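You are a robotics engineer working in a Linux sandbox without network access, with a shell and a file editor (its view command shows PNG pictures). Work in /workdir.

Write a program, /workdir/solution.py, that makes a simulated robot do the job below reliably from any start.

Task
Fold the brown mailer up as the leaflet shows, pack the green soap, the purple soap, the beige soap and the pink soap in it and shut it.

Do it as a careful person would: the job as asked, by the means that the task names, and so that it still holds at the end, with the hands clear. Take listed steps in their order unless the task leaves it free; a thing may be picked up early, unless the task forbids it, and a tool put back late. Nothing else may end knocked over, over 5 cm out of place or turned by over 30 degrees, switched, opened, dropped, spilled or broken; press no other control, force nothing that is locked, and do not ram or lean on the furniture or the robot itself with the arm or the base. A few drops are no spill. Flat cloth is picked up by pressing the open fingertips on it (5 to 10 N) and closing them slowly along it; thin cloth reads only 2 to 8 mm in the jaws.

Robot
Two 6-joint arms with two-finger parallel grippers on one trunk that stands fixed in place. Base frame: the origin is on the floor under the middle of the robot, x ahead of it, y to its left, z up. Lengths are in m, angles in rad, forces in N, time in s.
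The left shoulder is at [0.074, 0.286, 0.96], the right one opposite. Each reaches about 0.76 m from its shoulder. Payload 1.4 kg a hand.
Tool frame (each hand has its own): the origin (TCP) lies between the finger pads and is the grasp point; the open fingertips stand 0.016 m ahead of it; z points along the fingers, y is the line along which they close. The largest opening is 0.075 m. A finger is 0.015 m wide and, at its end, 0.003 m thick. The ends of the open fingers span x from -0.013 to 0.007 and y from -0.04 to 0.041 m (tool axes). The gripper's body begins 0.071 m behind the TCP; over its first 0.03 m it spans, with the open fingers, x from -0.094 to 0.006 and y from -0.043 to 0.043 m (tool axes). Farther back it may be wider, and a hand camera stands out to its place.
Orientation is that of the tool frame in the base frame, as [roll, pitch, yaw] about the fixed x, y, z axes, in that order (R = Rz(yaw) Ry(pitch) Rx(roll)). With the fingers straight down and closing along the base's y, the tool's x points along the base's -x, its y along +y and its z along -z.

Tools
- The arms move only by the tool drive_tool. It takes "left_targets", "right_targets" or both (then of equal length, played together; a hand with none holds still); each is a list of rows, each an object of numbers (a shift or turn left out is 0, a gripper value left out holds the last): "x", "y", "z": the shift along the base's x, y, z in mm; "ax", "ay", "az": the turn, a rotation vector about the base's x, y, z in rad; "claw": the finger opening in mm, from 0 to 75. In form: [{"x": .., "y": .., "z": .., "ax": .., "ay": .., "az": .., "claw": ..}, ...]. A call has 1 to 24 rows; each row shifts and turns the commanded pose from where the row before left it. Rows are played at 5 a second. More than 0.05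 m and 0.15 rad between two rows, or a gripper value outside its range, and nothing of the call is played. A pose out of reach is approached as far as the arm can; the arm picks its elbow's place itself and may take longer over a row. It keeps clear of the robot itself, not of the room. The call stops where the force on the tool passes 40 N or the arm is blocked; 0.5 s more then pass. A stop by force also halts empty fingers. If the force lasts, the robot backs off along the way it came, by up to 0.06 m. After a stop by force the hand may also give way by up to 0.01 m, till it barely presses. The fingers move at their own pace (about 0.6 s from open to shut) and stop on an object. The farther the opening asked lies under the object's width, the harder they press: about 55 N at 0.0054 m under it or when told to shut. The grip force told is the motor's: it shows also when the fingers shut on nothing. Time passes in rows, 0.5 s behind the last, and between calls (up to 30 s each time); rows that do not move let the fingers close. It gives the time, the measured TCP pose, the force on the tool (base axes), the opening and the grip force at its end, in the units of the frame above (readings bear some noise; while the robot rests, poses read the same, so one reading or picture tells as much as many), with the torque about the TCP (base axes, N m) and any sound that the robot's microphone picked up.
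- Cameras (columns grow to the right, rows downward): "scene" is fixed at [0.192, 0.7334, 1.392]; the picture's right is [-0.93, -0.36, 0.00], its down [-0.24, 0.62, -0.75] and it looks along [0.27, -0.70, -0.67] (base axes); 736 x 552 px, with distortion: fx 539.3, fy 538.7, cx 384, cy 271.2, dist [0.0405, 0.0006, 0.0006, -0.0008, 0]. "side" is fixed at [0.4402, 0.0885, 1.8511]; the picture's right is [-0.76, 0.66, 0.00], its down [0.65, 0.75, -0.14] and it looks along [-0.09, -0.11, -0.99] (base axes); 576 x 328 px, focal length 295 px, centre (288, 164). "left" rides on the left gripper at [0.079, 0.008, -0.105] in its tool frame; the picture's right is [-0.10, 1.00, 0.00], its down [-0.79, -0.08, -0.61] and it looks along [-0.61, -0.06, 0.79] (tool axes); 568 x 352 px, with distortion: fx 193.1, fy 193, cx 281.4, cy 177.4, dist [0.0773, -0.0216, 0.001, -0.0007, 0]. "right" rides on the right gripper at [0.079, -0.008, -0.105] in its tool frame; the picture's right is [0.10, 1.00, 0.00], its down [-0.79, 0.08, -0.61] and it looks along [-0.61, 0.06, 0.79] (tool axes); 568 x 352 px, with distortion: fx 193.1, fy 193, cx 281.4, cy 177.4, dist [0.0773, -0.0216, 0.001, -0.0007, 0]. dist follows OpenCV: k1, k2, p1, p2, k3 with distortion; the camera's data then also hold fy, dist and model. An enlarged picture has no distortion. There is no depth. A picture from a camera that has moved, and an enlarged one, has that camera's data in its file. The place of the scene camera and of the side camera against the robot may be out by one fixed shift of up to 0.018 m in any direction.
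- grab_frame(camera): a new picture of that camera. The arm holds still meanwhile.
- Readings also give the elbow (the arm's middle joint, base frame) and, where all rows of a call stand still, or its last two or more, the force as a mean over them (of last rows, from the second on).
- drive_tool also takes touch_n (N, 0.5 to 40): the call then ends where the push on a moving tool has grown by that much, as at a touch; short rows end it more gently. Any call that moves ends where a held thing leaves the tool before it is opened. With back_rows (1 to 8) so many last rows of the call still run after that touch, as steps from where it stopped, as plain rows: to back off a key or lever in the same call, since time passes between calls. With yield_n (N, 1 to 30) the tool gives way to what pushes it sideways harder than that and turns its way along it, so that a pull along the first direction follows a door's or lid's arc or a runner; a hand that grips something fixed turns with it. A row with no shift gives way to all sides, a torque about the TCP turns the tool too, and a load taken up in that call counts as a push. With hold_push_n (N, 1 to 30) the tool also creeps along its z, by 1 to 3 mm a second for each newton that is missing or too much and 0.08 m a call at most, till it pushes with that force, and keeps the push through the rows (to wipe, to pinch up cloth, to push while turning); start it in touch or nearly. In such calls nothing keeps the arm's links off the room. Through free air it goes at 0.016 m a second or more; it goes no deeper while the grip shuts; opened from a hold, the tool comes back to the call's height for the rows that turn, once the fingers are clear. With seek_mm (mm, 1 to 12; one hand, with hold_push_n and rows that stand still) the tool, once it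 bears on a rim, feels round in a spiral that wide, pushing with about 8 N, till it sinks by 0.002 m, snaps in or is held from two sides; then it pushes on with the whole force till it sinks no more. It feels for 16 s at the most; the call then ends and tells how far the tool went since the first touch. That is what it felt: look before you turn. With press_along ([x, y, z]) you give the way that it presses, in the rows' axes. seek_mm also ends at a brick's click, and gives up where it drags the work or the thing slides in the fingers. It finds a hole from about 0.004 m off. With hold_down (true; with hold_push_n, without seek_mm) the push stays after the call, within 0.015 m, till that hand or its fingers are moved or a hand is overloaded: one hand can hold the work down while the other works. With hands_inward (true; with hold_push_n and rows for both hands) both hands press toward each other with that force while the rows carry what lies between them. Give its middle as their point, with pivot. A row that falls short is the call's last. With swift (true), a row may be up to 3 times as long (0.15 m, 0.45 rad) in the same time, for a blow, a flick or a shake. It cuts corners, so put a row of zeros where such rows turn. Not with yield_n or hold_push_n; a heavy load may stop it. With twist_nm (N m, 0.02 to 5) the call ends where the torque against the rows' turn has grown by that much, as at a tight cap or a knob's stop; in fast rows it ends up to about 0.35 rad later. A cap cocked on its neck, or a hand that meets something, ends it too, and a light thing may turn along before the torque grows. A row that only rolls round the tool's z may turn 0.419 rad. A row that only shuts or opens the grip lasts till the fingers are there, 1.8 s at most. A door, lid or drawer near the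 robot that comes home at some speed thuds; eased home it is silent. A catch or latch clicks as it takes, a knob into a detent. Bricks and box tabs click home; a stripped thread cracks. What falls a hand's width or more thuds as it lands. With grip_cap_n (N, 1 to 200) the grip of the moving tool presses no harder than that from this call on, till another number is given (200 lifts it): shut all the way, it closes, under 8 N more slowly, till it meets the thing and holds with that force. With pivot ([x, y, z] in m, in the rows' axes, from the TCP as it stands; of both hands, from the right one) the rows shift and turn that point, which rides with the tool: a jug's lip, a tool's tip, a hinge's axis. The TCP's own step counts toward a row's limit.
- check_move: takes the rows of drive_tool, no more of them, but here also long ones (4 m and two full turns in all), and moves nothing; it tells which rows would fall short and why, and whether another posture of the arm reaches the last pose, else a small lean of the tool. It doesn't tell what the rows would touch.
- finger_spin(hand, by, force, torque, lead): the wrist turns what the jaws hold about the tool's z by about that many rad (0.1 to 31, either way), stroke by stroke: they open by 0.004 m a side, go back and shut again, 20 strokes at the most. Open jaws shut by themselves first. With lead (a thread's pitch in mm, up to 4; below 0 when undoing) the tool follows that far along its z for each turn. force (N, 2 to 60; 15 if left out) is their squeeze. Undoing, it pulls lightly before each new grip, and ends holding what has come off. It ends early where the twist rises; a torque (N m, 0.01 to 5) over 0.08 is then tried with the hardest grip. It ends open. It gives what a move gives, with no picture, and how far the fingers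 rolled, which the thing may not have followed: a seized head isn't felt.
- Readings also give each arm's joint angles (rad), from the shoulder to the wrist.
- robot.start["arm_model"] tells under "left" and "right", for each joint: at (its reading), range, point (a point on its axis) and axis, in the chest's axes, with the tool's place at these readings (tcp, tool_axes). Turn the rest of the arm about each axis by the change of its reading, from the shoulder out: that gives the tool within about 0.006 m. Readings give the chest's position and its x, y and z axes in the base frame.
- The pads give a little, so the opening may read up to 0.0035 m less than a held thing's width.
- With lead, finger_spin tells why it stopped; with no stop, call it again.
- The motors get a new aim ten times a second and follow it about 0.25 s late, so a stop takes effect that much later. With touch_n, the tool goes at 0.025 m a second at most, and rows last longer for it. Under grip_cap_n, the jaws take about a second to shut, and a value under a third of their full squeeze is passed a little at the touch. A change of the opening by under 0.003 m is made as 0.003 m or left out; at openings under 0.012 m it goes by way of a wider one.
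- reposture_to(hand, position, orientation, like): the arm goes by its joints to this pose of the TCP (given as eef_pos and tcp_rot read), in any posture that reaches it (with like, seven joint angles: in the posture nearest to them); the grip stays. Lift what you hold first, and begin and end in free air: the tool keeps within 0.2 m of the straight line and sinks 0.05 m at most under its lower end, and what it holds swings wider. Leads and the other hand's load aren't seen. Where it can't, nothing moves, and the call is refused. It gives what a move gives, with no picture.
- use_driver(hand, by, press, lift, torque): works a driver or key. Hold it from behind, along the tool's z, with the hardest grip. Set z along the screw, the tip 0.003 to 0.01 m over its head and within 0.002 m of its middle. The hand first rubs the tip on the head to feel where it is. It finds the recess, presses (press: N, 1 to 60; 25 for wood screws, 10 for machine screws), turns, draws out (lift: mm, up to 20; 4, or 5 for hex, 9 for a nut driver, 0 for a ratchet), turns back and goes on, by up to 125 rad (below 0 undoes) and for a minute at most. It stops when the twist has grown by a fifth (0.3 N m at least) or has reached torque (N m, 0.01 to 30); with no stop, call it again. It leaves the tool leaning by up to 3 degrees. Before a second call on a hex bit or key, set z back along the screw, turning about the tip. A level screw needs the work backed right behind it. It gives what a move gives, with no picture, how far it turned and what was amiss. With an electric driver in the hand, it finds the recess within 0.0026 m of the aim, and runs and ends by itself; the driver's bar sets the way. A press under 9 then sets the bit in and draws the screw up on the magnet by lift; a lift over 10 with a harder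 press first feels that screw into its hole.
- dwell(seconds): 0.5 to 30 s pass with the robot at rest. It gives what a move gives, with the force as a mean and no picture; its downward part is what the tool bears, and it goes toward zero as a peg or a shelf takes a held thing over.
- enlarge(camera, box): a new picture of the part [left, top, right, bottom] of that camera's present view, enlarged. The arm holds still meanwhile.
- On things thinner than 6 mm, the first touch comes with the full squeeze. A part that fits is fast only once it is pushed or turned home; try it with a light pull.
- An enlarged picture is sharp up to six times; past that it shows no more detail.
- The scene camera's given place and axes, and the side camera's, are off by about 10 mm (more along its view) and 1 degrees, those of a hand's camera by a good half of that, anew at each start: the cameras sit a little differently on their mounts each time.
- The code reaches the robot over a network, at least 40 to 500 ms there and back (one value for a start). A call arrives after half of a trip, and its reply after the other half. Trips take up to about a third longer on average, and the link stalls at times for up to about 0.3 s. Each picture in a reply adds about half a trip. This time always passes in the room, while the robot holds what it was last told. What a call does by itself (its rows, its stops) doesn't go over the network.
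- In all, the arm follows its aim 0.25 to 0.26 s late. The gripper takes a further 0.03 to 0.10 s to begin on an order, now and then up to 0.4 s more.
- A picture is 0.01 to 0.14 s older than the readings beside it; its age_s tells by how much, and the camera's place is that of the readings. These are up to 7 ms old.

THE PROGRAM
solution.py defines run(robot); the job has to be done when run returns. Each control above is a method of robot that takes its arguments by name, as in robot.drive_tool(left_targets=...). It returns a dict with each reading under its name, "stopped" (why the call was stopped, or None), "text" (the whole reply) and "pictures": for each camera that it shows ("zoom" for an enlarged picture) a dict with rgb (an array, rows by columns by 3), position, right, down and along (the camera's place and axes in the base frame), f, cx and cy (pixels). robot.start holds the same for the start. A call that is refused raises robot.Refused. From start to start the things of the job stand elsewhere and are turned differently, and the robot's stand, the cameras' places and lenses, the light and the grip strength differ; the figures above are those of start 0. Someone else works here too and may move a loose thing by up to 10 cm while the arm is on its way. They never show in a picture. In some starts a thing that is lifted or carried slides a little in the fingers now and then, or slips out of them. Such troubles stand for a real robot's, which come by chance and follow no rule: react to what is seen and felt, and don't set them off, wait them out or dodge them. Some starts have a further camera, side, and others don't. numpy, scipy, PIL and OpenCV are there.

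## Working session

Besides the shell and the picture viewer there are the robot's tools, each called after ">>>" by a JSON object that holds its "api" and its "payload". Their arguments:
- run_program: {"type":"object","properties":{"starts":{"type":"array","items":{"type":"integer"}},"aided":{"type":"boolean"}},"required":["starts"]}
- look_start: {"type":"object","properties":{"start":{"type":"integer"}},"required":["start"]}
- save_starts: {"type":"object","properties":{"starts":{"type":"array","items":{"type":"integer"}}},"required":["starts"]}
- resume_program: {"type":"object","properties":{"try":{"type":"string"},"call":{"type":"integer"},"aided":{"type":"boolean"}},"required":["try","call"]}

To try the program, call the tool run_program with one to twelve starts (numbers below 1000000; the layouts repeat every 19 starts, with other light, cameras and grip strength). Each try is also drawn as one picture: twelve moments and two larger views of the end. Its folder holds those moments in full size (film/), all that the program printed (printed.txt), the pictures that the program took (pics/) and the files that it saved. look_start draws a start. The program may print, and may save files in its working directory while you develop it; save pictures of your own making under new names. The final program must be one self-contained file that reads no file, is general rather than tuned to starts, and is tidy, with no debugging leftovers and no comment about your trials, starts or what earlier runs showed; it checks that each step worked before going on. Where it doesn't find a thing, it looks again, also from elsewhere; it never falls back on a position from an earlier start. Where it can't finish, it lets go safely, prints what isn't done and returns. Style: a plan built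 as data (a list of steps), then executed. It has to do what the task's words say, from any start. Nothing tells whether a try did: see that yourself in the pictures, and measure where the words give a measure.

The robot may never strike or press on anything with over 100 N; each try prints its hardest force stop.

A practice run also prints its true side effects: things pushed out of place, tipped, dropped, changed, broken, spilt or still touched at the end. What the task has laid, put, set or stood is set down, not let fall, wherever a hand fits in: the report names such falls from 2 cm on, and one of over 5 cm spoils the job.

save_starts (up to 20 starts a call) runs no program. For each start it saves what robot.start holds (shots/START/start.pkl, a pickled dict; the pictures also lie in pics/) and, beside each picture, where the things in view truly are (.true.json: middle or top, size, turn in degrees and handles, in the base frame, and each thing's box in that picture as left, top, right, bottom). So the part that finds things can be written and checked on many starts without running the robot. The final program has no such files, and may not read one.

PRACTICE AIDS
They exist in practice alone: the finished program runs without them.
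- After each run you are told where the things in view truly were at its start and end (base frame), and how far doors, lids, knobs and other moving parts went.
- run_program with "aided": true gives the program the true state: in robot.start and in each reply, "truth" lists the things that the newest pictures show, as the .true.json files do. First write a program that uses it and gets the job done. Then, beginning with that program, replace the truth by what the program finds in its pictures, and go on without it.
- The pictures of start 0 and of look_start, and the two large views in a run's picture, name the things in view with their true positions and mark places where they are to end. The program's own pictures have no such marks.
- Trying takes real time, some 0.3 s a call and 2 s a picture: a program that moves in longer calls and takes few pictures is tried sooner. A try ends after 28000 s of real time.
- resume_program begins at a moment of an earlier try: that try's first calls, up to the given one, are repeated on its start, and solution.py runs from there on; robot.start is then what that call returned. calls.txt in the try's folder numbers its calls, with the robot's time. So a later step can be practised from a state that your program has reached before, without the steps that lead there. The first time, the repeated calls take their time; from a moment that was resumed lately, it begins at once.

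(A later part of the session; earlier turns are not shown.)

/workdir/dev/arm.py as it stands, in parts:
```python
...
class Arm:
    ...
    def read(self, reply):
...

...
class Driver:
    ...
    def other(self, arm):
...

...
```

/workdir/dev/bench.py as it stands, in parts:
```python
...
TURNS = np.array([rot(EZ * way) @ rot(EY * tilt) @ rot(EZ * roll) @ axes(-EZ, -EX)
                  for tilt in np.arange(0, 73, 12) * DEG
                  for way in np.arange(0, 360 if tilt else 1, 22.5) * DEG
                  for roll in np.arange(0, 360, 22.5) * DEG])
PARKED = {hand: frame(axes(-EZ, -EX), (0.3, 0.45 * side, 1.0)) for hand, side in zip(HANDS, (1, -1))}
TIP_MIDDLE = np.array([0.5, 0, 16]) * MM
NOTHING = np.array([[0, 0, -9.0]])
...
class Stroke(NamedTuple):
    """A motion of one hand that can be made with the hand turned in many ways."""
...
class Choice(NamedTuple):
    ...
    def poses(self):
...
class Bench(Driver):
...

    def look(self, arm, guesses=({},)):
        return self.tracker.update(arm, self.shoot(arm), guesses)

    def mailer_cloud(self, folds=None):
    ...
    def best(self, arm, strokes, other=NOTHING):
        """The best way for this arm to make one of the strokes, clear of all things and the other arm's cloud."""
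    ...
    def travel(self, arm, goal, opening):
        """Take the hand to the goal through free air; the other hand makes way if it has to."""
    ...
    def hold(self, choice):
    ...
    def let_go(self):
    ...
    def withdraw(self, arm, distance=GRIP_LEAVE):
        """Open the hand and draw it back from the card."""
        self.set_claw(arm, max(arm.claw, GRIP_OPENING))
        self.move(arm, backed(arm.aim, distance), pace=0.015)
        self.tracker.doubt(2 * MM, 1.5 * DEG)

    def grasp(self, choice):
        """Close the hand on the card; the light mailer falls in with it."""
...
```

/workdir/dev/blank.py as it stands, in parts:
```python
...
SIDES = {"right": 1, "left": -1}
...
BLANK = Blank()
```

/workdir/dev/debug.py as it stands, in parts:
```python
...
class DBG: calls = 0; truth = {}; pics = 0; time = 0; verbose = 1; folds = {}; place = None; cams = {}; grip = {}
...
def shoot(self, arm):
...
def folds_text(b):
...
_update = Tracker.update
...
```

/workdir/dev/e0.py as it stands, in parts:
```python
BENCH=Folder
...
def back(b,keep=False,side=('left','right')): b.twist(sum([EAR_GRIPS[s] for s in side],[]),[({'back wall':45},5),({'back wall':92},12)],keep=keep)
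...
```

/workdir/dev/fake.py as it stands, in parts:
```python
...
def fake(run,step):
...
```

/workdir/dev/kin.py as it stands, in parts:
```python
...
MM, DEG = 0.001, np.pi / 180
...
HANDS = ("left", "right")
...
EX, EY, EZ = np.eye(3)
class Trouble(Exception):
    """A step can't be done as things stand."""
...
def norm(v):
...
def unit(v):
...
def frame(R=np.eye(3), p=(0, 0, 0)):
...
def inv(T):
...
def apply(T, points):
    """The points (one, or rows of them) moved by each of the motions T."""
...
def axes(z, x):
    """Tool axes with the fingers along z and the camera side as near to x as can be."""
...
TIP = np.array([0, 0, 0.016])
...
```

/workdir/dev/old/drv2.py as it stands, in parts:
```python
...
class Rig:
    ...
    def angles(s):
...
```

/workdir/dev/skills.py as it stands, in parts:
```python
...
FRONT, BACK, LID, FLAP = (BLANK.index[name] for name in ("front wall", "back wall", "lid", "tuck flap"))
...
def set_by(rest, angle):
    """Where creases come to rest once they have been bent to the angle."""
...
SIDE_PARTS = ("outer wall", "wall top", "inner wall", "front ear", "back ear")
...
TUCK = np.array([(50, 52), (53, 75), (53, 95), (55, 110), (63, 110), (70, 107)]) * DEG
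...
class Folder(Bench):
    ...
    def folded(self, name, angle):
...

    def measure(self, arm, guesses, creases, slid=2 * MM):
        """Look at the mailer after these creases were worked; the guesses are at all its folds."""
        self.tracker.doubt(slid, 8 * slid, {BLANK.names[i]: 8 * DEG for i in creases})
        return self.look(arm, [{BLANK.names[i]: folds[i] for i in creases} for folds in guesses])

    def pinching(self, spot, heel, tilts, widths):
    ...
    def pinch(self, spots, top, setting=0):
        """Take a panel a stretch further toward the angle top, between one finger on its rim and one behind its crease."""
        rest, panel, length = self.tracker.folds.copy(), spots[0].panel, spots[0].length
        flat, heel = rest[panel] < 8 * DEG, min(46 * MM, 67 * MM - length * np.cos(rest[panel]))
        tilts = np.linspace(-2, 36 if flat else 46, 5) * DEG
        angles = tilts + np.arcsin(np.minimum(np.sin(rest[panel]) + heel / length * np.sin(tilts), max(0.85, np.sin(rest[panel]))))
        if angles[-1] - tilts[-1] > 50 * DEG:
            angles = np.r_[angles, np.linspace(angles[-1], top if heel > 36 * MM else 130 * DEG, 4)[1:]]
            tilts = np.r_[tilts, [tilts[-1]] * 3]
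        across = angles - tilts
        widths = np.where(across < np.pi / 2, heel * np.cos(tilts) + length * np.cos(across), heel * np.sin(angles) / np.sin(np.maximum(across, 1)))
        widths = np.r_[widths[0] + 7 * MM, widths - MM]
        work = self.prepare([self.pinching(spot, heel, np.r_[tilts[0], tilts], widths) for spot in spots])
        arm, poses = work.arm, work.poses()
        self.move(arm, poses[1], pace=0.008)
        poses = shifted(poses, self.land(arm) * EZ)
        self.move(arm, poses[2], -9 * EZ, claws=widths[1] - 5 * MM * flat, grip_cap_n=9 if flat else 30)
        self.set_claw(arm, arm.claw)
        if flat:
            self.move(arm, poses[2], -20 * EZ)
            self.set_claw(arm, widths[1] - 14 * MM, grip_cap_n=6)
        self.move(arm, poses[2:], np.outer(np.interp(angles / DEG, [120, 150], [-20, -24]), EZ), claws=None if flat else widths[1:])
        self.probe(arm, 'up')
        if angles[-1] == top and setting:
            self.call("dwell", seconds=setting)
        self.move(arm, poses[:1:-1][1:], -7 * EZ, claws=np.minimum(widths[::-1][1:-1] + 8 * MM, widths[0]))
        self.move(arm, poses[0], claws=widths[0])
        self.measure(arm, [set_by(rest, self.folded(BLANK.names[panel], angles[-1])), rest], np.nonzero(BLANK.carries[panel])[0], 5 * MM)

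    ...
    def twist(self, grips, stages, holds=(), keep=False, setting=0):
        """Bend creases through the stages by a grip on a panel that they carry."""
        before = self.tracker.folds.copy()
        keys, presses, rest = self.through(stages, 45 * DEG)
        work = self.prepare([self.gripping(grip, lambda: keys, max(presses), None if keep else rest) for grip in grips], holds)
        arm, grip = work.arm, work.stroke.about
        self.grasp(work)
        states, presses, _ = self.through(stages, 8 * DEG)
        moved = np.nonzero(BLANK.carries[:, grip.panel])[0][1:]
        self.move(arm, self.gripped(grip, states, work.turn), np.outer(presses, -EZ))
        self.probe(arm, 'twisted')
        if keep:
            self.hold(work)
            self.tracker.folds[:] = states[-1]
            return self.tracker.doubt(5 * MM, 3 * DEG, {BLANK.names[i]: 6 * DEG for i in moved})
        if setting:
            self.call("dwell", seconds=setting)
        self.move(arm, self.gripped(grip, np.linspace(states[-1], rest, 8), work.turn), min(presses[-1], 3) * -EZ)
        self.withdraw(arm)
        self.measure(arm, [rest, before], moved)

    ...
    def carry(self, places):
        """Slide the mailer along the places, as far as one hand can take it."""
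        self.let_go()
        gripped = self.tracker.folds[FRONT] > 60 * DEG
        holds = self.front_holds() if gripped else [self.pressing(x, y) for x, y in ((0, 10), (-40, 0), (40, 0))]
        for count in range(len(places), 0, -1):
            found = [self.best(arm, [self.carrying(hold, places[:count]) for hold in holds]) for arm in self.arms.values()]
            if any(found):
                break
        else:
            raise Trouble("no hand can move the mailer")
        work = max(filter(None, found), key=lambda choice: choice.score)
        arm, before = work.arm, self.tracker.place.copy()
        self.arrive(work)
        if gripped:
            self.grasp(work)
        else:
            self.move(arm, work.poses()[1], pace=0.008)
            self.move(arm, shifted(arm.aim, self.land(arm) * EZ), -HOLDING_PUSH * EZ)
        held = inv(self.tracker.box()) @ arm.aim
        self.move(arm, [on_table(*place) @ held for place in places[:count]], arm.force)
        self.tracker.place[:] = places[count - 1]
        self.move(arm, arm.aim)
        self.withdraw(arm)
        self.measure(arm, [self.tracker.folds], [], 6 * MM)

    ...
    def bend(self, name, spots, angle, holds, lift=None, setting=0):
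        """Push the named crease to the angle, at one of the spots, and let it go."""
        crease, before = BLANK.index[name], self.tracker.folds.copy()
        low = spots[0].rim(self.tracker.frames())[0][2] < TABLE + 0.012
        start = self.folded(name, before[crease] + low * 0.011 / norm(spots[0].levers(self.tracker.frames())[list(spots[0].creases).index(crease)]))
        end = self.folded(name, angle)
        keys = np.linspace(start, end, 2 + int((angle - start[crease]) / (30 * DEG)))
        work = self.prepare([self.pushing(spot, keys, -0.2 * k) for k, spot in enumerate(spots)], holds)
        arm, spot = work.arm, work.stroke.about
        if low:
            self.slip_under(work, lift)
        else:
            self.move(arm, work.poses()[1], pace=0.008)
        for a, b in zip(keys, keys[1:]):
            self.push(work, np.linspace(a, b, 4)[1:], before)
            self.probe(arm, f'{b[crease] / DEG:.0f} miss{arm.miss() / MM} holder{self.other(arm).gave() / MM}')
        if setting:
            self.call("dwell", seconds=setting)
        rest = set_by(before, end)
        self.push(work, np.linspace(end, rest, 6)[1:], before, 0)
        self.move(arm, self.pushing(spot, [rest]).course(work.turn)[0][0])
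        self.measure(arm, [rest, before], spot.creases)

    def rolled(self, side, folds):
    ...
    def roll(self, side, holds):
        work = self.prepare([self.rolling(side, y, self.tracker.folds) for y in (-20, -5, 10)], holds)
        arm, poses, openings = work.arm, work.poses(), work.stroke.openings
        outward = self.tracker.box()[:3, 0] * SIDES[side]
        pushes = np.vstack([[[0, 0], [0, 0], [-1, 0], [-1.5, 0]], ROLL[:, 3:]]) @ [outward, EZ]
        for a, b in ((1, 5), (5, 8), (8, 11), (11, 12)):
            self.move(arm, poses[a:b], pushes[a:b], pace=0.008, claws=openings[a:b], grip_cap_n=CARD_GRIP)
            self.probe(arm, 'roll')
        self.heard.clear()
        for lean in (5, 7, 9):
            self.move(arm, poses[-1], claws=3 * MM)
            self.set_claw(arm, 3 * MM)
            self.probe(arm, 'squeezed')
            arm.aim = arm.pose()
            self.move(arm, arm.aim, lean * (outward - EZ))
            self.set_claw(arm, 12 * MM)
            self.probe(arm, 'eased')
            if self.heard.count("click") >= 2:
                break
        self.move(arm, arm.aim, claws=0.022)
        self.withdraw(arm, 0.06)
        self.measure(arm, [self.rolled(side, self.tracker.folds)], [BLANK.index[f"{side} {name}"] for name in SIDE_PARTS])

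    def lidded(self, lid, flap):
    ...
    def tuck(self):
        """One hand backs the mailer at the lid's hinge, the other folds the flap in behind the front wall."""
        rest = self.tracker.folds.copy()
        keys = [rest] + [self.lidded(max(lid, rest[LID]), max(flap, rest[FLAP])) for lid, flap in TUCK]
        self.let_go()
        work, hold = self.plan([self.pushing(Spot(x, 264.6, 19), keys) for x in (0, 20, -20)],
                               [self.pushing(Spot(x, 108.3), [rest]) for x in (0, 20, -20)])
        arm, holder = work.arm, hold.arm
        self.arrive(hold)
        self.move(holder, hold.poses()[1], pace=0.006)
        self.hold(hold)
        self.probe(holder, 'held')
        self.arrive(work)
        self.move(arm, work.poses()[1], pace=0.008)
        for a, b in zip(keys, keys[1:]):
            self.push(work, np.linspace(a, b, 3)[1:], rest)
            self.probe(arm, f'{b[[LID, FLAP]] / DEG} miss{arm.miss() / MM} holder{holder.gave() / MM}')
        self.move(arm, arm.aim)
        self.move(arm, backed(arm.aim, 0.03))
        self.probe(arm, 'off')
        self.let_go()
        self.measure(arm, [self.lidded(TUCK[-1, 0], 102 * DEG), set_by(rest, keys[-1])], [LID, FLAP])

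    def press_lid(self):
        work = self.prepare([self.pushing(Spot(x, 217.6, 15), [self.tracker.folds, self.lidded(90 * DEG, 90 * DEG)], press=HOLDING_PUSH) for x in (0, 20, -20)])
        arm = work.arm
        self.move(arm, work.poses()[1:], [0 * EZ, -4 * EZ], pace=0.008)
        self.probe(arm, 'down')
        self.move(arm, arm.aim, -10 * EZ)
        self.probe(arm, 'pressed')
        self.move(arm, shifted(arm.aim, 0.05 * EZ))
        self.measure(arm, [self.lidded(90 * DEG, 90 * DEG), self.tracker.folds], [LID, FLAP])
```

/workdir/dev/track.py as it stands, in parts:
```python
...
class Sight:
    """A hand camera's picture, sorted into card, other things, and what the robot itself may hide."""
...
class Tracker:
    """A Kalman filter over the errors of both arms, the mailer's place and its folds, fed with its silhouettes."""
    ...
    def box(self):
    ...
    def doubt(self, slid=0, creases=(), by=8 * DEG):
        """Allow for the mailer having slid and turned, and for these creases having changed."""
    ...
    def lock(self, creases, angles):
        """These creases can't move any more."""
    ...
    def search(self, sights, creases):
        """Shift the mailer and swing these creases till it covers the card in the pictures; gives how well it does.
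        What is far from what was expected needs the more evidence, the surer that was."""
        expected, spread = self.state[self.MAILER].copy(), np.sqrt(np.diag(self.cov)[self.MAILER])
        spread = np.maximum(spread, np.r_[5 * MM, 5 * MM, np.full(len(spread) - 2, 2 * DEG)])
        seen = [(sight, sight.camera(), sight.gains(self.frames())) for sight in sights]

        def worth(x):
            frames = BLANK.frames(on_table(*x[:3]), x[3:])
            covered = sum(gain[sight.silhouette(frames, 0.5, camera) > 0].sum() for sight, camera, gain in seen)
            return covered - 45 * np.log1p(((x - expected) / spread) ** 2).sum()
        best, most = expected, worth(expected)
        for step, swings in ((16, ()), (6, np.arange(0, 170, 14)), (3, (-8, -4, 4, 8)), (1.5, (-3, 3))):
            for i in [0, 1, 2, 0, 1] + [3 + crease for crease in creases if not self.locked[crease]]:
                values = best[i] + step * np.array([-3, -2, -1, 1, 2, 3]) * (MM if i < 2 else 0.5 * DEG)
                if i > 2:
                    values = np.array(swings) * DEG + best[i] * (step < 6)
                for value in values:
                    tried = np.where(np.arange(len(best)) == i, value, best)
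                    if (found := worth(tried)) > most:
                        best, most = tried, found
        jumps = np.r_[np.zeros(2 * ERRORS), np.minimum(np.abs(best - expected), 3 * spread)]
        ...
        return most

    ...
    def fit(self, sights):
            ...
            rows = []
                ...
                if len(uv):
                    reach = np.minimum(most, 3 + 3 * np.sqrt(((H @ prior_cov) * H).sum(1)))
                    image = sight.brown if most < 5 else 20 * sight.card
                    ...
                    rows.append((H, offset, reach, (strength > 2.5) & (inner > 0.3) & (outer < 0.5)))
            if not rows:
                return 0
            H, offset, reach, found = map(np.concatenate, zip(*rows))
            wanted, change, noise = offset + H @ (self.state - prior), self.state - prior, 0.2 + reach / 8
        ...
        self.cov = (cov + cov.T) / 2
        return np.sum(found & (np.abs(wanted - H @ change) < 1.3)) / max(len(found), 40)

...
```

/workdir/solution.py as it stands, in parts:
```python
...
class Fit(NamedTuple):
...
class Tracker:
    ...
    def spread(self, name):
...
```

```bash
cd /workdir && cat dev/debug.py dev/e0.py dev/fake.py dev/show.py
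```

```text
# ================================================================ DEV ONLY
import pickle, base64, zlib, time, traceback, copy
from PIL import Image
np.set_printoptions(suppress=True, linewidth=200, precision=1)
class DBG: calls = 0; truth = {}; pics = 0; time = 0; verbose = 1; folds = {}; place = None; cams = {}; grip = {}
def short(n): return ''.join(w[0] for w in n.split()) + {'wall top': 'T', 'wing': 'g', 'lid': 'id'}.get(n.split(' ', 1)[-1], '')
_call = Driver.call
def call(self, tool, **kw):
    r = _call(self, tool, **kw); DBG.calls += 1; DBG.time = r.get('time', DBG.time)
    for t in r.get('truth') or []:
        DBG.truth[t['name']] = t
    DBG.fresh = {t['name'][13:].replace('lid wing', 'wing'): t['now'] for t in r.get('truth') or [] if 'now' in t}
    for k, v in r.items():
        if tool != 'check_move' and ((k == 'stopped' and v) or any(w in k for w in ('reach', 'sound', 'hear', 'short', 'micro'))): print(f'   !! c{DBG.calls} {k}: {str(v)[:110]}')
    DBG.reply = r; DBG.grip.update({h: r[h + '_grasp_force'] for h in HANDS if h + '_grasp_force' in r})
    if r.get('stopped'): print('   ', [(h[0], apply(a.pose(), TIP) / MM, r[h + '_ft_force']) for h, a in self.arms.items()])
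    for h, a in self.arms.items():
        if tool == 'drive_tool' and h + '_targets' in kw and norm(r[h + '_ft_force']) > 27: print(f'   ! c{DBG.calls} {h} ft', r[h + '_ft_force'], 'mine', a.effort(), 'q', a.q, 'tau', (a.order - a.q) * STIFFNESS)
    return r
Driver.call = call
def snapshot(b):
    t = b.tracker
    return copy.deepcopy(dict(arms={h: dict(a.__dict__, holds=a.holds and tuple(getattr(a.holds, 'tips', (0,)))) for h, a in b.arms.items()}, tracker={k: v for k, v in t.__dict__.items() if k != 'arms'}))
def restore(b, s):
    for h, a in b.arms.items():
        a.__dict__.update(copy.deepcopy(s['arms'][h]))
        if a.holds: a.holds = ([g for g in ALL_GRIPS if tuple(g.tips) == a.holds] + [True])[0]; a.__dict__.setdefault('anchor', apply(a.reading, TIP))
    b.tracker.__dict__.update(copy.deepcopy(s['tracker'])); b.tracker.adopt(b.tracker.state)
_shoot = Bench.shoot
def shoot(self, arm):
    v = _shoot(self, arm); DBG.pics += 1; r = DBG.reply
    name = f'c{DBG.calls:04d}_{arm.hand}'
    pickle.dump(dict(pic={k: x for k, x in r['pictures'][arm.hand].items() if k != 'rgb'}, rgb=cv2.imencode('.png', r['pictures'][arm.hand]['rgb'])[1], hand=arm.hand, state=snapshot(self), truth=r.get('truth'), r={k: x for k, x in r.items() if k not in ('pictures', 'truth')}), open(name + '.pkl', 'wb'))
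    return v
Bench.shoot = shoot
def folds_text(b):
    o = ''
    for i, n in enumerate(BLANK.names):
        a, t = b.tracker.folds[i] / DEG, DBG.fresh.get(n)
        if i and (abs(a - DBG.folds.get(n, (0, 0))[0]) > 1.5 or (t is not None and abs(t - DBG.folds.get(n, (0, 0))[1]) > 1.5)):
            o += f' {short(n)}={a:.0f}~{b.tracker.spread(n) / DEG:.0f}' + (f'({t:.0f})' if t is not None else ''); DBG.folds[n] = (a, t if t is not None else a)
    m = DBG.truth.get('brown mailer')
    if m:
        p = (round(m['centre'][0] * 1e3), round(m['centre'][1] * 1e3), round(m['centre'][2] * 1e3), round(m['yaw']), m['tilt'])
        if p != DBG.place: o += f' M{p} est{b.tracker.place * [1e3, 1e3, 1 / DEG]}'
        DBG.place = p
    return o
_update = Tracker.update
def update(self, arm, view, *a, **k):
    if a and a[0] != ({},): pickle.dump(a[0], open(f'g{DBG.calls:04d}.pkl', 'wb'))
    p0 = apply(inv(self.box()) @ arm.pose(), TIP); q = _update(self, arm, view, *a, **k); p1 = apply(inv(self.box()) @ arm.pose(), TIP)
    if DBG.verbose: print(f'  c{DBG.calls} look {arm.hand[0]} {q.share():.2f}/{int(q.seen.sum())} d{norm(p1 - p0) / MM:.1f} tip{p1 / MM} F{self.box()[:3, :3].T @ arm.effort()}' + folds_text(DBG.bench))
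    return q
Tracker.update = update
def describe(b, c):
    R = b.tracker.box()[:3, :3].T @ c.poses()[0][:3, :3]
    return f'{c.arm.hand[0]} s{c.score:.1f} z{np.round(R[:, 2] * 10).astype(int)} x{np.round(R[:, 0] * 10).astype(int)}'
_arrive = Bench.arrive
def arrive(self, c, *a, **k):
    if DBG.verbose: print(f'  c{DBG.calls} arrive', describe(self, c))
    return _arrive(self, c, *a, **k)
Bench.arrive = arrive
def probe(b, arm, tag=''):
    b.shoot(arm); T = inv(b.tracker.box()) @ arm.pose()
    print(f'  c{DBG.calls} probe {tag} tip{apply(T, TIP) / MM} z{T[:3, 2] * 10} w{arm.opening / MM:.1f} g{DBG.grip.get(arm.hand, 0):.0f} F{b.tracker.box()[:3, :3].T @ arm.effort()}' + folds_text(b))
Bench.probe = probe
def zoom(b, tag, cam='scene', half=0.16, p=None):
    if cam not in DBG.cams: DBG.cams[cam] = b.call('grab_frame', camera=cam)['pictures'][cam]
    c = DBG.cams[cam]; d = (b.tracker.box()[:3, 3] + [0, 0, 0.05] if p is None else p) - c['position']; z = d @ c['along']
    u = c['cx'] + c['f'] * d @ c['right'] / z; v = c['cy'] + c['f'] * d @ c['down'] / z; H, W = c['rgb'].shape[:2]; h = half * c['f'] / z; w = h * W / H
    r = b.call('enlarge', camera=cam, box=[int(max(0, u - w)), int(max(0, v - h)), int(min(W, u + w)), int(min(H, v + h))])
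    Image.fromarray(r['pictures']['zoom']['rgb']).save(f'z{DBG.calls:04d}_{tag}.png'); print(f'  c{DBG.calls} zoom {tag}' + folds_text(b))
def save_state(b, k):
    s = snapshot(b)
    s['bench'] = {n: v for n, v in b.__dict__.items() if n not in ('robot', 'arms', 'tracker', 'holder')}
    s['calls'] = DBG.calls; s['step'] = k
    pickle.dump(s, open(f'state{k:02d}.pkl', 'wb'))
def run(robot):
    if STATE:
        b = BENCH.__new__(BENCH); b.robot = robot; b.heard = []; b.arms = {h: Arm.__new__(Arm) for h in HANDS}; b.tracker = Tracker.__new__(Tracker); b.tracker.arms = b.arms
    else: b = BENCH(robot)
    DBG.bench = b; first = 0; t0 = time.time(); DBG.fresh = {}
    for t in robot.start.get('truth') or []: DBG.truth[t['name']] = t
    if STATE:
        s = pickle.loads(zlib.decompress(base64.b64decode(STATE))); restore(b, s); b.__dict__.update(s['bench']); first = s['step']; DBG.calls = s['calls']
    for k, step in list(enumerate(STEPS))[first:]:
        save_state(b, k); print(f'== {k} c{DBG.calls} t{DBG.time:.0f} real{time.time() - t0:.0f} cpu{time.process_time():.0f}', step[0].__name__, *[x for x in step[1:] if not isinstance(x, list)])
        try: step[0](b, *step[1:])
        except Exception:
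            print('\n'.join(l[:130] for l in traceback.format_exc().splitlines() if l.strip()[:1] not in '~^')[-700:]); break
    else: save_state(b, len(STEPS))
    print(f'== end c{DBG.calls} t{DBG.time:.0f} real{time.time() - t0:.0f}')
BENCH=Folder
def setup(b):
    m=DBG.truth['brown mailer']; b.tracker.place[:]=m['centre'][0],m['centre'][1],m['yaw']*DEG
    b.calibrate()
    for a in b.arms.values(): b.look(a)
def up(b,spots,rest,top,setting=0):
    for k in range(7):
        if b.tracker.folds[spots[0].panel]>rest*DEG: break
        b.pinch(spots,top*DEG,setting)
def bend(b,name,spots,angle,lift=None): b.bend(name,[Spot(*s) for s in spots],angle*DEG,b.front_holds(),lift and lift*MM)
def ear(b,s): up(b,[Spot(s*136,77)],74,145)
FRONTWALL=(up,FRONT_RIM,82,148,12)
def go(b,x,y,yaw):
    for k in range(4):
        d=np.array([x,y,yaw*DEG])-b.tracker.place; n=int(max(norm(d[:2])/0.03,abs(d[2])/(10*DEG))+0.5)
        if n<1: break
        b.carry([b.tracker.place+d*(i+1)/n for i in range(n)])
def back(b,keep=False,side=('left','right')): b.twist(sum([EAR_GRIPS[s] for s in side],[]),[({'back wall':45},5),({'back wall':92},12)],keep=keep)
def fear(b,s): bend(b,s+' front ear',[(SIDES[s]*124,-98)],135)
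def outer(b,s): bend(b,s+' outer wall',[(SIDES[s]*195.3,y) for y in (-45,-10)],88,40)
def fix(b,**k):
    for n,a in k.items():
        i=[j for j,m in enumerate(BLANK.names) if ''.join(w[0] for w in m.split())==n][0]; b.tracker.folds[i]=a*DEG
def earholds(b,side): return b.holds(EAR_GRIPS[side])
def roll1(b,side): b.roll(side,earholds(b,OTHER[side]))
def roll2(b,side): b.roll(side,b.front_holds())
def wing(b,s,angle=160): b.bend(s+' wing',[Spot(SIDES[s]*120.7,y,14) for y in (172,180)],angle*DEG,b.holds(FLAP_GRIPS),setting=3)
def flap(b,angle=80,lid=55,back=16): b.twist(FLAP_GRIPS,[({'tuck flap':angle,'lid':5},6),({'tuck flap':back,'lid':lid},2)])
# offline dry run: perfect arms, folds follow the first guess
import sys,os,time; sys.path.insert(0,'/workdir/dev'); os.environ.setdefault('MODS','kin cam blank body arm track bench skills')
from lib import *
import copy,json,traceback
np.set_printoptions(precision=1)
exec(open('/workdir/dev/e0.py').read())
class Fake(BENCH):
    quiet=False
    def play(self,arm,orders,claws,**o):
        if 1:
            arm.order=orders[-1]; arm.claw=float(np.clip(np.ravel(claws)[-1],0,0.075)); arm.opening=arm.claw
            q=arm.solve(arm.aim); arm.q=q-arm.give(q,arm.order); arm.reading=chain(arm.hand,arm.q)[0]
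        self.rows=getattr(self,'rows',0)+len(orders)+5; self.heard=['click']*2
    def call(self,*a,**k): return {}
    def probe(self,*a): pass
    def look(self,arm,guesses=({},)):
        for n,a in guesses[0].items(): self.tracker.folds[BLANK.index[n]]=a
        return Fit(None,None,np.ones(len(BLANK.names))*30,np.ones(len(BLANK.names))*30)
    def arrive(self,c,*a,**k):
        R=self.tracker.box()[:3,:3].T@c.poses()[0][:3,:3]; p=apply(inv(self.tracker.box())@c.poses()[1],TIP)
        if not self.quiet: print(f'   {c.arm.hand[0]} s{c.score:.1f} z{np.round(R[:,2]*10).astype(int)} x{np.round(R[:,0]*10).astype(int)} at{np.round(p/MM).astype(int)}')
        return super().arrive(c,*a,**k)
def fake(run,step):
    s=pickle.load(open(sorted(glob.glob(f'/workdir/runs/{run}*'))[0]+f'/state{step:02d}.pkl','rb'))
    b=Fake.__new__(Fake); b.heard=[]; b.arms={h:Arm.__new__(Arm) for h in HANDS}; b.tracker=Tracker.__new__(Tracker); b.tracker.arms=b.arms
    for h,a in b.arms.items():
        a.__dict__.update(s['arms'][h])
        if a.holds: a.holds=([g for g in ALL_GRIPS if tuple(g.tips)==a.holds]+[True])[0]; a.__dict__.setdefault('anchor',apply(a.reading,TIP))
    b.tracker.__dict__.update(s['tracker']); b.tracker.adopt(b.tracker.state); b.__dict__.update(s['bench']); return b
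def why(b,strokes,other=None):
    for st in strokes:
        poses,merit=st.course(st.turns); poses=np.array(poses); ok=np.nonzero(merit>-5)[0]
        if len(ok)>600: ok=ok[np.argsort(-merit[ok])[:600]]
        poses=poses[:,ok]; o=f'{getattr(st.about,"point",getattr(st.about,"tips",np.zeros(3)))[:2]/MM} n{len(ok)}'
        for arm in b.arms.values():
            free=leeway(arm.solve(poses)).min(0)>0.07
            tr=trunk_gap(apply(arm.strained(poses[1:],-st.press*EZ),shape(st.openings[-1]).hull)).min((0,2))>0.025
            cl=np.array([clearance(arm,at,op,np.vstack([sc,b.things]+([] if other is None else [other]))) for at,op,sc in zip(poses,st.openings,st.scenes)])
            m=free&tr
            o+=f' | {arm.hand[0]} reach{free.sum()} +trunk{m.sum()} clear{(cl.min(0)>=1).sum()} best{cl.min(0).max():.1f} both{(m&(cl.min(0)>=1)).sum()}'+(f' {cl[:,m][:,cl[:,m].min(0).argmax()]}' if m.any() else '')
        print(o)
# show.py run call... : replay the tracker on saved pictures and draw the model (red before, green/blue after)
import sys,os; sys.path.insert(0,'/workdir/dev'); os.environ.setdefault('MODS','kin cam blank body arm track')
from lib import *
import copy,time
def rebuild(f):
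    d=pickle.load(open(f,'rb')); d['pic']['rgb']=cv2.imdecode(d['rgb'],1); arms={h:Arm.__new__(Arm) for h in HANDS}; tr=Tracker.__new__(Tracker); tr.arms=arms
    for h,a in arms.items(): a.card_tint=None; a.__dict__.update(d['state']['arms'][h])
    tr.locked=np.arange(17)==0; tr.__dict__.update(d['state']['tracker']); tr.adopt(tr.state)
    g=os.path.dirname(f)+'/g'+os.path.basename(f)[1:5]+'.pkl'; d['guess']=pickle.load(open(g,'rb')) if os.path.exists(g) else None
    d['true']={t['name'][13:].replace('lid wing','wing'):t['now'] for t in d['truth'] or [] if 'now' in t}
    return d,tr,arms[d['hand']],View(d['pic'])
def sights_of(f):
    d,tr,arm,v=rebuild(f); out=[Sight(arm,v,tr.arms[OTHER[arm.hand]])]
    g=glob.glob(os.path.dirname(f)+'/c%04d_%s.pkl'%(int(os.path.basename(f)[1:5])-1,OTHER[arm.hand]))
    if g and d['guess'] is not None:
        d2,_,_,v2=rebuild(g[0]); out.insert(0,Sight(tr.arms[OTHER[arm.hand]],v2,arm)); d['true'].update(d2['true'])
    return d,tr,out
def draw(im,tr,s,col=None,S=1):
    uv,n,H=tr.outline(s)
    if not len(uv): return
    off,st=edge_search(s.brown,uv,n,3+0*uv[:,0],0.8,s.hidden)
    for p,o,k in zip(uv,off,st): cv2.circle(im,tuple(np.round((p*S+(S-1)/2)*16).astype(int)),8+8*S,col or ((0,255,0) if k>2.5 and abs(o)<1.3 else (0,60,255)),-1,cv2.LINE_AA,4)
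def files(run,calls):
    fs=sorted(glob.glob(f'/workdir/runs/{run}*/c[0-9]*.pkl'))
    return [f for f in fs if not calls or int(os.path.basename(f)[1:5]) in calls]
def short(n): return ''.join(w[0] for w in n.split()) + {'wall top': 'T', 'wing': 'g', 'lid': 'id'}.get(n.split(' ', 1)[-1], '')
if __name__=='__main__':
    ims=[]; S=int(os.environ.get('S',1)); mode=os.environ.get('D','pf')
    for f in files(sys.argv[1],[int(c) for c in sys.argv[2:]]):
        d,tr,ss=sights_of(f); pics=[cv2.resize(s.view.rgb.astype('u1'),None,fx=S,fy=S,interpolation=cv2.INTER_CUBIC) for s in ss]
        if 'p' in mode: [draw(im,tr,s,(255,0,0),S) for im,s in zip(pics,ss)]
        g=d['guess']
        if g is not None and isinstance(g[0],dict):
            for n,a in g[0].items(): tr.folds[BLANK.index[n]]=a
            g=range(17)
        f0=tr.folds.copy(); t=time.time(); [tr.age(s.arm) for s in ss]; tr.search(ss,g or ()); q=tr.fit(ss)
        print(os.path.basename(f),'%.2f %.1fs'%(q,time.time()-t),tr.place*[1e3,1e3,1/DEG],' '.join(f'{short(n)}={f0[i]/DEG:.0f}>{tr.folds[i]/DEG:.0f}({d["true"].get(n,np.nan):.0f})' for i,n in enumerate(BLANK.names) if abs(f0[i]-tr.folds[i])>4*DEG or abs(tr.folds[i]/DEG-d['true'].get(n,tr.folds[i]/DEG))>5))
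        if 'f' in mode: [draw(im,tr,s,None,S) for im,s in zip(pics,ss)]
        for im in pics: cv2.putText(im,os.path.basename(f)[:-4]+' %.2f'%q,(4,14),0,0.5,(255,255,0)); ims.append(im)
    montage(ims,cols=int(os.environ.get('C',3)))
```

```bash
cd /workdir && python3 - <<'E'
import re
s=open('dev/track.py').read()
s=s.replace("np.sqrt(np.diag(self.cov)[self.MAILER])","np.sqrt(np.abs(np.diag(self.cov)[self.MAILER]))")
s=s.replace("np.sqrt(((H @ prior_cov) * H).sum(1))","np.sqrt(np.abs(((H @ prior_cov) * H).sum(1)))")
open('dev/track.py','w').write(s)
E
cat dev/lib.py; ls runs/054*/ | head -100 | tr '\n' ' '; python3 dev/show.py 054 549 557 587 592 600 630 636 648
```

```text
import sys,glob,pickle,numpy as np,cv2,os
from PIL import Image
from scipy.optimize import least_squares
from scipy import ndimage
np.set_printoptions(suppress=True,linewidth=200,precision=2)
for _f in os.environ.get('MODS','kin cam').split(): exec(compile(open(f'/workdir/dev/{_f}.py').read(),f'/workdir/dev/{_f}.py','exec'))
rad,deg=np.radians,np.degrees
def load(f):
    d=pickle.load(open(f[:-4]+'.pkl','rb')); d['pic']['rgb']=np.array(Image.open(f[:-4]+'.png').convert('RGB')); d['name']=f; return d
def reading(r,h): return frame(Rot.from_euler('xyz',r[h+'_tcp_rot']).as_matrix(),r[h+'_eef_pos'])
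def montage(ims,out='/tmp/m.png',cols=3):
    h=max(i.shape[0] for i in ims); w=max(i.shape[1] for i in ims); W=np.zeros((h*((len(ims)+cols-1)//cols),w*cols,3),np.uint8)
    for k,i in enumerate(ims): W[k//cols*h:k//cols*h+i.shape[0],k%cols*w:k%cols*w+i.shape[1]]=np.clip(i,0,255)
    Image.fromarray(W).save(out)
c0549_left.pkl c0557_right.pkl c0563_right.pkl c0567_right.pkl c0571_right.pkl c0575_right.pkl c0579_right.pkl c0583_right.pkl c0587_right.pkl c0592_right.pkl c0600_left.pkl c0606_left.pkl c0610_left.pkl c0614_left.pkl c0618_left.pkl c0622_left.pkl c0626_left.pkl c0630_left.pkl c0636_right.pkl c0644_right.pkl c0648_right.pkl calls.txt film film.png g0587.pkl g0630.pkl g0648.pkl pics printed.txt solution.py state05.pkl state06.pkl state07.pkl state08.pkl state09.pkl c0549_left.pkl 0.95 0.1s [407.79  57.49 -92.28] 
c0557_right.pkl 0.76 0.1s [406.66  57.16 -91.02] lwtT=90>86(84)
c0587_right.pkl 0.64 0.2s [410.38  55.86 -90.52] lid=0>-5(4) tf=0>0(5) rwg=86>86(101) lwtT=86>76(84)
c0592_right.pkl 0.96 0.1s [404.88  58.69 -90.46] rwg=0>0(101)
c0600_left.pkl 0.50 0.1s [395.16  66.19 -97.44] rwg=0>5(101)
c0630_left.pkl 0.39 0.2s [416.3   59.93 -99.02] lid=0>-0(8) tf=0>0(6) rwtT=86>4(83) riw=95>70(nan) rwg=0>1(101) lwg=86>62(99)
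c0636_right.pkl 0.40 0.1s [396.52  63.06 -96.45] rwg=14>15(101)
c0648_right.pkl 0.85 0.2s [453.62  45.37 -91.82] fw=86>82(90) bw=86>93(nan) tf=40>26(26) rwg=14>14(101) low=89>96(nan)
```

View /tmp/m.png

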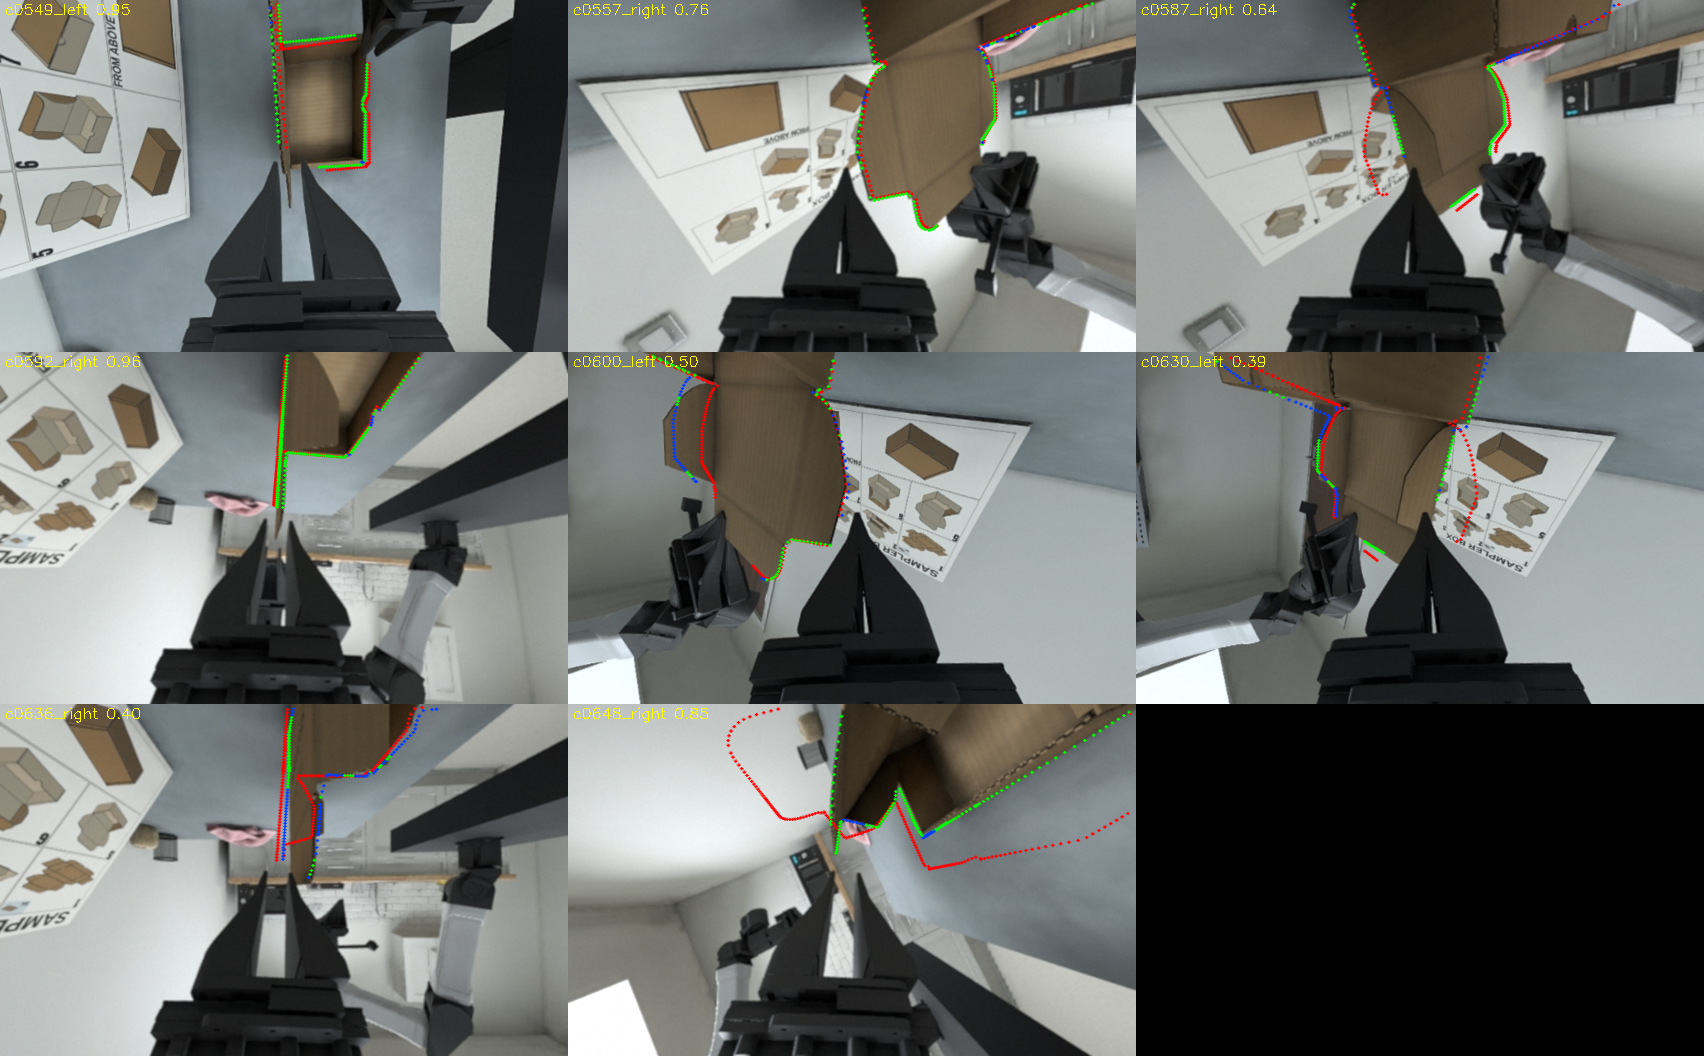

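```bash
cd /workdir && python3 - <<'E'
def sub(f,*pairs):
    s=open(f).read()
    for a,b in zip(pairs[::2],pairs[1::2]):
        assert a in s,(f,a)
        s=s.replace(a,b)
    open(f,'w').write(s)
open('dev/ed.py','w').write('''def sub(f,*pairs):
    f='/workdir/dev/'+f; s=open(f).read()
    for a,b in zip(pairs[::2],pairs[1::2]):
        assert a in s,(f,a)
        s=s.replace(a,b)
    open(f,'w').write(s)
def between(f,a,b,new):
    f='/workdir/dev/'+f; s=open(f).read(); i=s.index(a); j=s.index(b,i+1) if b else len(s)
    open(f,'w').write(s[:i]+new+s[j:])
''')
sub('dev/bench.py',
'''    def look(self, arm, guesses=({},)):
        return self.tracker.update(arm, self.shoot(arm), guesses)
''','''    def sight(self, arm):
        return Sight(arm, self.shoot(arm), self.other(arm))

    def look(self, arm):
        """Check on the mailer with one camera, shortly before that hand touches it."""
        before = apply(inv(self.tracker.box()) @ arm.pose(), TIP)
        self.tracker.update([self.sight(arm)])
        if self.tracker.share < 0.35 or norm(apply(inv(self.tracker.box()) @ arm.pose(), TIP) - before) > 0.02:
            raise Trouble("the mailer isn't where it was")

    def watching(self, arm, target, way, distance):
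        """The stroke that holds the hand's camera where it sees the target along this way."""
        cloud = self.mailer_cloud()

        def course(turns):
            rays = turns @ LINE_OF_SIGHT
            pose = frame(turns, target - distance * rays - turns @ arm.mount[:3, 3])
            room = cKDTree(cloud).query(apply(pose, TIP), distance_upper_bound=0.07)[0]
            return [pose] * 2, 12 * (rays @ way - 1) + 2 * (turns[..., 0] @ EZ) - 10 * distance + 2 - 9 * (room < 0.06)
        return Stroke(course, TURNS, [cloud] * 2, [WATCH_OPENING] * 2)

    def watch(self, arm, target, way, distance=0.28):
        choice = self.best(arm, [self.watching(arm, target, unit(way), distance + more) for more in (0, 0.06)])
        if choice and norm(choice.poses()[0][:3, 3] - arm.aim[:3, 3]) > 0.02:
            self.travel(arm, choice.poses()[0], WATCH_OPENING)

    def survey(self):
        """Let go of the mailer and look at it with both hands' cameras, from other sides if it isn't made out."""
        self.let_go()
        for way in VIEWPOINTS:
            cloud = self.mailer_cloud()
            middle = (cloud.min(0) + cloud.max(0)) / 2
            for arm in sorted(self.arms.values(), key=lambda arm: norm(arm.aim[:3, 3] - middle)):
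                self.watch(arm, middle, way * [1, -SIDE_OF[arm.hand], 1])
            if self.tracker.update([self.sight(arm) for arm in self.arms.values()], range(len(BLANK.names))):
                return
            self.tracker.doubt(10 * MM, range(len(BLANK.names)), 4 * DEG)
        raise Trouble("the mailer can't be made out")
''',
'''PARKED = {hand: frame(axes(-EZ, -EX), (0.3, 0.45 * side, 1.0)) for hand, side in zip(HANDS, (1, -1))}
''','''SIDE_OF = {"left": 1, "right": -1}
PARKED = {hand: frame(axes(-EZ, -EX), (0.3, 0.45 * side, 1.0)) for hand, side in SIDE_OF.items()}
LINE_OF_SIGHT, WATCH_OPENING = unit([-0.34, 0, 1]), 70 * MM
VIEWPOINTS = np.array([(0.25, 0.55, -0.8), (0.5, 0.4, -0.75), (0, 0.75, -0.65)])
''',
'self.tracker.doubt(2 * MM, 1.5 * DEG)\n\n    def grasp','self.tracker.doubt(2 * MM)\n\n    def grasp',
'''        self.tracker.doubt(2 * MM, 1.5 * DEG)
''','''        self.tracker.doubt(2 * MM)
        if not 0.6 * MM < arm.opening < 3.5 * MM:
            raise Trouble("the fingers missed the card")
''')
sub('dev/skills.py',
'''    def measure(self, arm, guesses, creases, slid=2 * MM):
        """Look at the mailer after these creases were worked; the guesses are at all its folds."""
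        self.tracker.doubt(slid, 8 * slid, {BLANK.names[i]: 8 * DEG for i in creases})
        return self.look(arm, [{BLANK.names[i]: folds[i] for i in creases} for folds in guesses])
''','''    def expect(self, folds, creases, slid=3 * MM):
        """These creases were worked, and should now stand as in folds."""
        self.tracker.doubt(slid, np.nonzero(self.tracker.folds > 10 * DEG)[0], DEG)
        self.tracker.doubt(0, creases)
        self.tracker.folds[:] = np.where(self.tracker.locked, self.tracker.folds, folds)
''',
'self.measure(arm, [set_by(rest, self.folded(BLANK.names[panel], angles[-1])), rest], np.nonzero(BLANK.carries[panel])[0], 5 * MM)',
'self.expect(set_by(rest, self.folded(BLANK.names[panel], angles[-1])), [panel], 5 * MM)',
'''        before = self.tracker.folds.copy()
        keys, presses''','''        keys, presses''',
'''            self.hold(work)
            self.tracker.folds[:] = states[-1]
            return self.tracker.doubt(5 * MM, 3 * DEG, {BLANK.names[i]: 6 * DEG for i in moved})
''','''            self.hold(work)
            return self.expect(states[-1], moved, 5 * MM)
''',
'self.measure(arm, [rest, before], moved)','self.expect(rest, moved)',
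'self.measure(arm, [self.tracker.folds], [], 6 * MM)','self.expect(self.tracker.folds, [], 6 * MM)',
'self.measure(arm, [rest, before], spot.creases)','self.expect(rest, spot.creases)',
'''self.measure(arm, [self.rolled(side, self.tracker.folds)], [BLANK.index[f"{side} {name}"] for name in SIDE_PARTS])''',
'''self.expect(self.rolled(side, self.tracker.folds), [BLANK.index[f"{side} {name}"] for name in SIDE_PARTS])''',
'self.measure(arm, [self.lidded(TUCK[-1, 0], 102 * DEG), set_by(rest, keys[-1])], [LID, FLAP])','self.expect(self.lidded(TUCK[-1, 0], 102 * DEG), [LID, FLAP])',
'self.measure(arm, [self.lidded(90 * DEG, 90 * DEG), self.tracker.folds], [LID, FLAP])','self.expect(self.lidded(90 * DEG, 90 * DEG), [LID, FLAP])')
sub('dev/track.py','''        return np.sum(found & (np.abs(wanted - H @ change) < 1.3)) / max(len(found), 40)''','''        return (np.sum(found & (np.abs(wanted - H @ change) < 1.3)) + 5) / (len(found) + 10)''',
'''            if not rows:
                return 0
''','''            if not rows:
                return 0.5
''')
s=open('dev/debug.py').read()
i=s.index('_update = Tracker.update'); j=s.index('def describe')
s=s[:i]+'''_update = Tracker.update
def update(self, sights, creases=()):
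    arm = sights[-1].arm
    if len(sights) > 1: pickle.dump(list(creases), open(f'g{DBG.calls:04d}.pkl', 'wb'))
    p0 = apply(inv(self.box()) @ arm.pose(), TIP); q = _update(self, sights, creases); p1 = apply(inv(self.box()) @ arm.pose(), TIP)
    if DBG.verbose or not q: print(f'  c{DBG.calls} ' + ('survey' if len(sights) > 1 else f'look {arm.hand[0]}') + f' {self.share:.2f} d{norm(p1 - p0) / MM:.1f}' + folds_text(DBG.bench))
    return q
Tracker.update = update
'''+s[j:]
s=s.replace("~{b.tracker.spread(n) / DEG:.0f}'","'")
s=s.replace("        a.__dict__.update(copy.deepcopy(s['arms'][h]))","        a.card_tint = None; a.__dict__.update(copy.deepcopy(s['arms'][h]))")
s=s.replace("    b.tracker.__dict__.update(copy","    b.tracker.locked = np.arange(17) == 0; b.tracker.__dict__.update(copy")
s=s.replace("""    DBG.fresh = {t['name'][13:].replace('lid wing', 'wing'): t['now'] for t in r.get('truth') or [] if 'now' in t}""",
"""    if tool != 'grab_frame': DBG.fresh = {}
    DBG.fresh.update({t['name'][13:].replace('lid wing', 'wing'): t['now'] for t in r.get('truth') or [] if 'now' in t})""")
s=s.replace("class DBG: calls = 0;","class DBG: fresh = {}; calls = 0;")
s=s.replace("        try: step[0](b, *step[1:])\n","        try:\n            step[0](b, *step[1:])\n            if step[0].__name__ not in NO_SURVEY: b.survey()\n")
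open('dev/debug.py','w').write(s)
s=open('dev/e0.py').read()
s=s.replace("    for a in b.arms.values(): b.look(a)\n","").replace("        b.pinch(spots,top*DEG,setting)\n","        b.pinch(spots,top*DEG,setting); b.survey()\n").replace("for i in range(n)])\n","for i in range(n)]); b.survey()\n")
s+='''NO_SURVEY=('up','ear','go','keep')
def keep(b,side): back(b,True,(side,))
def lockwalls(b):
    for side in SIDES: b.tracker.lock([BLANK.index[f'{side} {n}'] for n in SIDE_PARTS],np.array([89.5,83.5,96.2,89.5,89.5])*DEG)
    b.tracker.lock([FRONT,BACK],np.array([89.5,90])*DEG)
'''
open('dev/e0.py','w').write(s)
sub('dev/fake.py','''    def look(self,arm,guesses=({},)):
        for n,a in guesses[0].items(): self.tracker.folds[BLANK.index[n]]=a
        return Fit(None,None,np.ones(len(BLANK.names))*30,np.ones(len(BLANK.names))*30)
''','''    def look(self,arm): pass
    def sight(self,arm):
        T=arm.pose()@arm.mount
        if not self.quiet: print('   sight',arm.hand[0],T[:3,3]/MM,'ray',arm.pose()[:3,:3]@LINE_OF_SIGHT*10,'x',arm.pose()[:3,0]*10)
''',"arm.opening=arm.claw","arm.opening=max(arm.claw,0.0017)",
"b.tracker.__dict__.update(s['tracker']);","b.tracker.locked=np.arange(17)==0; b.tracker.update=lambda *a: True; b.tracker.__dict__.update(s['tracker']);")
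E
cat > /tmp/t.py <<'E'
exec(open('/workdir/dev/fake.py').read()); b=fake('052',5)
for st in [(lockwalls,),(wing,'right',150),(wing,'left',150),(flap,),(BENCH.tuck,),(BENCH.press_lid,)]:
    t=time.time(); print(st); st[0](b,*st[1:]); b.survey(); print(time.time()-t,b.tracker.folds[[LID,FLAP]]/DEG)
E
python3 /tmp/t.py 2>&1 | tail -50
```

```text
(<function lockwalls at 0x7f24bb157880>,)
   sight l [ 300.1  224.  1050. ] ray [ 3.7 -5.7 -7.3] x [-1.8 -5.7  8. ]
   sight r [ 369.4 -124.9 1050. ] ray [ 1.2  6.7 -7.3] x [-3.8  4.6  8. ]
0.7908952236175537 [0. 0.]
(<function wing at 0x7f24bb1576a0>, 'right', 150)
   l s3.0 z[ 5  0 -9] x[9 0 5] at[-40  56 182]
   r s3.9 z[-7  7 -3] x[-1 -5 -9] at[115  72 116]
   sight l [ 333.3  250.7 1055.9] ray [ 2.5 -6.1 -7.5] x [ 1.9 -4.6  8.7]
   sight r [ 362.  -148.6 1093.9] ray [ 1.2  6.7 -7.3] x [-3.8  4.6  8. ]
1.203925609588623 [0. 0.]
(<function wing at 0x7f24bb1576a0>, 'left', 150)
   r s2.7 z[-7  0 -7] x[ 7  0 -7] at[ 40  56 182]
   l s4.0 z[ 6  6 -5] x[ 8 -5  3] at[-116   72  116]
   sight l [ 300.2  224.1 1050. ] ray [ 3.7 -5.7 -7.3] x [-1.8 -5.7  8. ]
   sight r [ 369.5  -78.3 1084.7] ray [ 1.2  5.  -8.5] x [-3.8  6.2  6.9]
0.8048584461212158 [0. 0.]
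(<function flap at 0x7f24bb157740>,)
   l s1.3 z[ 4  0 -9] x[-9  0 -4] at[ 40  56 182]
   sight l [318.1 270.9 993.7] ray [ 3.1 -7.4 -6. ] x [ 1.2 -2.9  9.5]
   sight r [ 362.  -165.2 1074.7] ray [ 1.2  6.7 -7.3] x [-3.8  4.6  8. ]
3.812037706375122 [25.6 39.9]
(<function Folder.tuck at 0x7f24bb156c00>,)
   l s3.4 z[ 6  0 -8] x[-3 -9 -2] at[-20  64  41]
   r s4.0 z[-5  5 -7] x[ 8  2 -5] at[-20 -15 167]
   sight l [369.4 251.7 990.6] ray [ 1.2 -6.7 -7.3] x [-3.8 -4.6  8. ]
   sight r [ 369.5 -125.   990.5] ray [ 1.2  6.7 -7.3] x [-3.8  4.6  8. ]
4.891408443450928 [ 70. 102.]
(<function Folder.press_lid at 0x7f24bb156ca0>,)
   l s4.2 z[ 6  0 -8] x[ 3 -9  2] at[-20 -31  87]
   sight l [300.2 224.1 972.3] ray [ 3.7 -5.7 -7.3] x [-1.8 -5.7  8. ]
   sight r [ 369.5 -125.   990.5] ray [ 1.2  6.7 -7.3] x [-3.8  4.6  8. ]
0.5256407260894775 [90. 90.]
```

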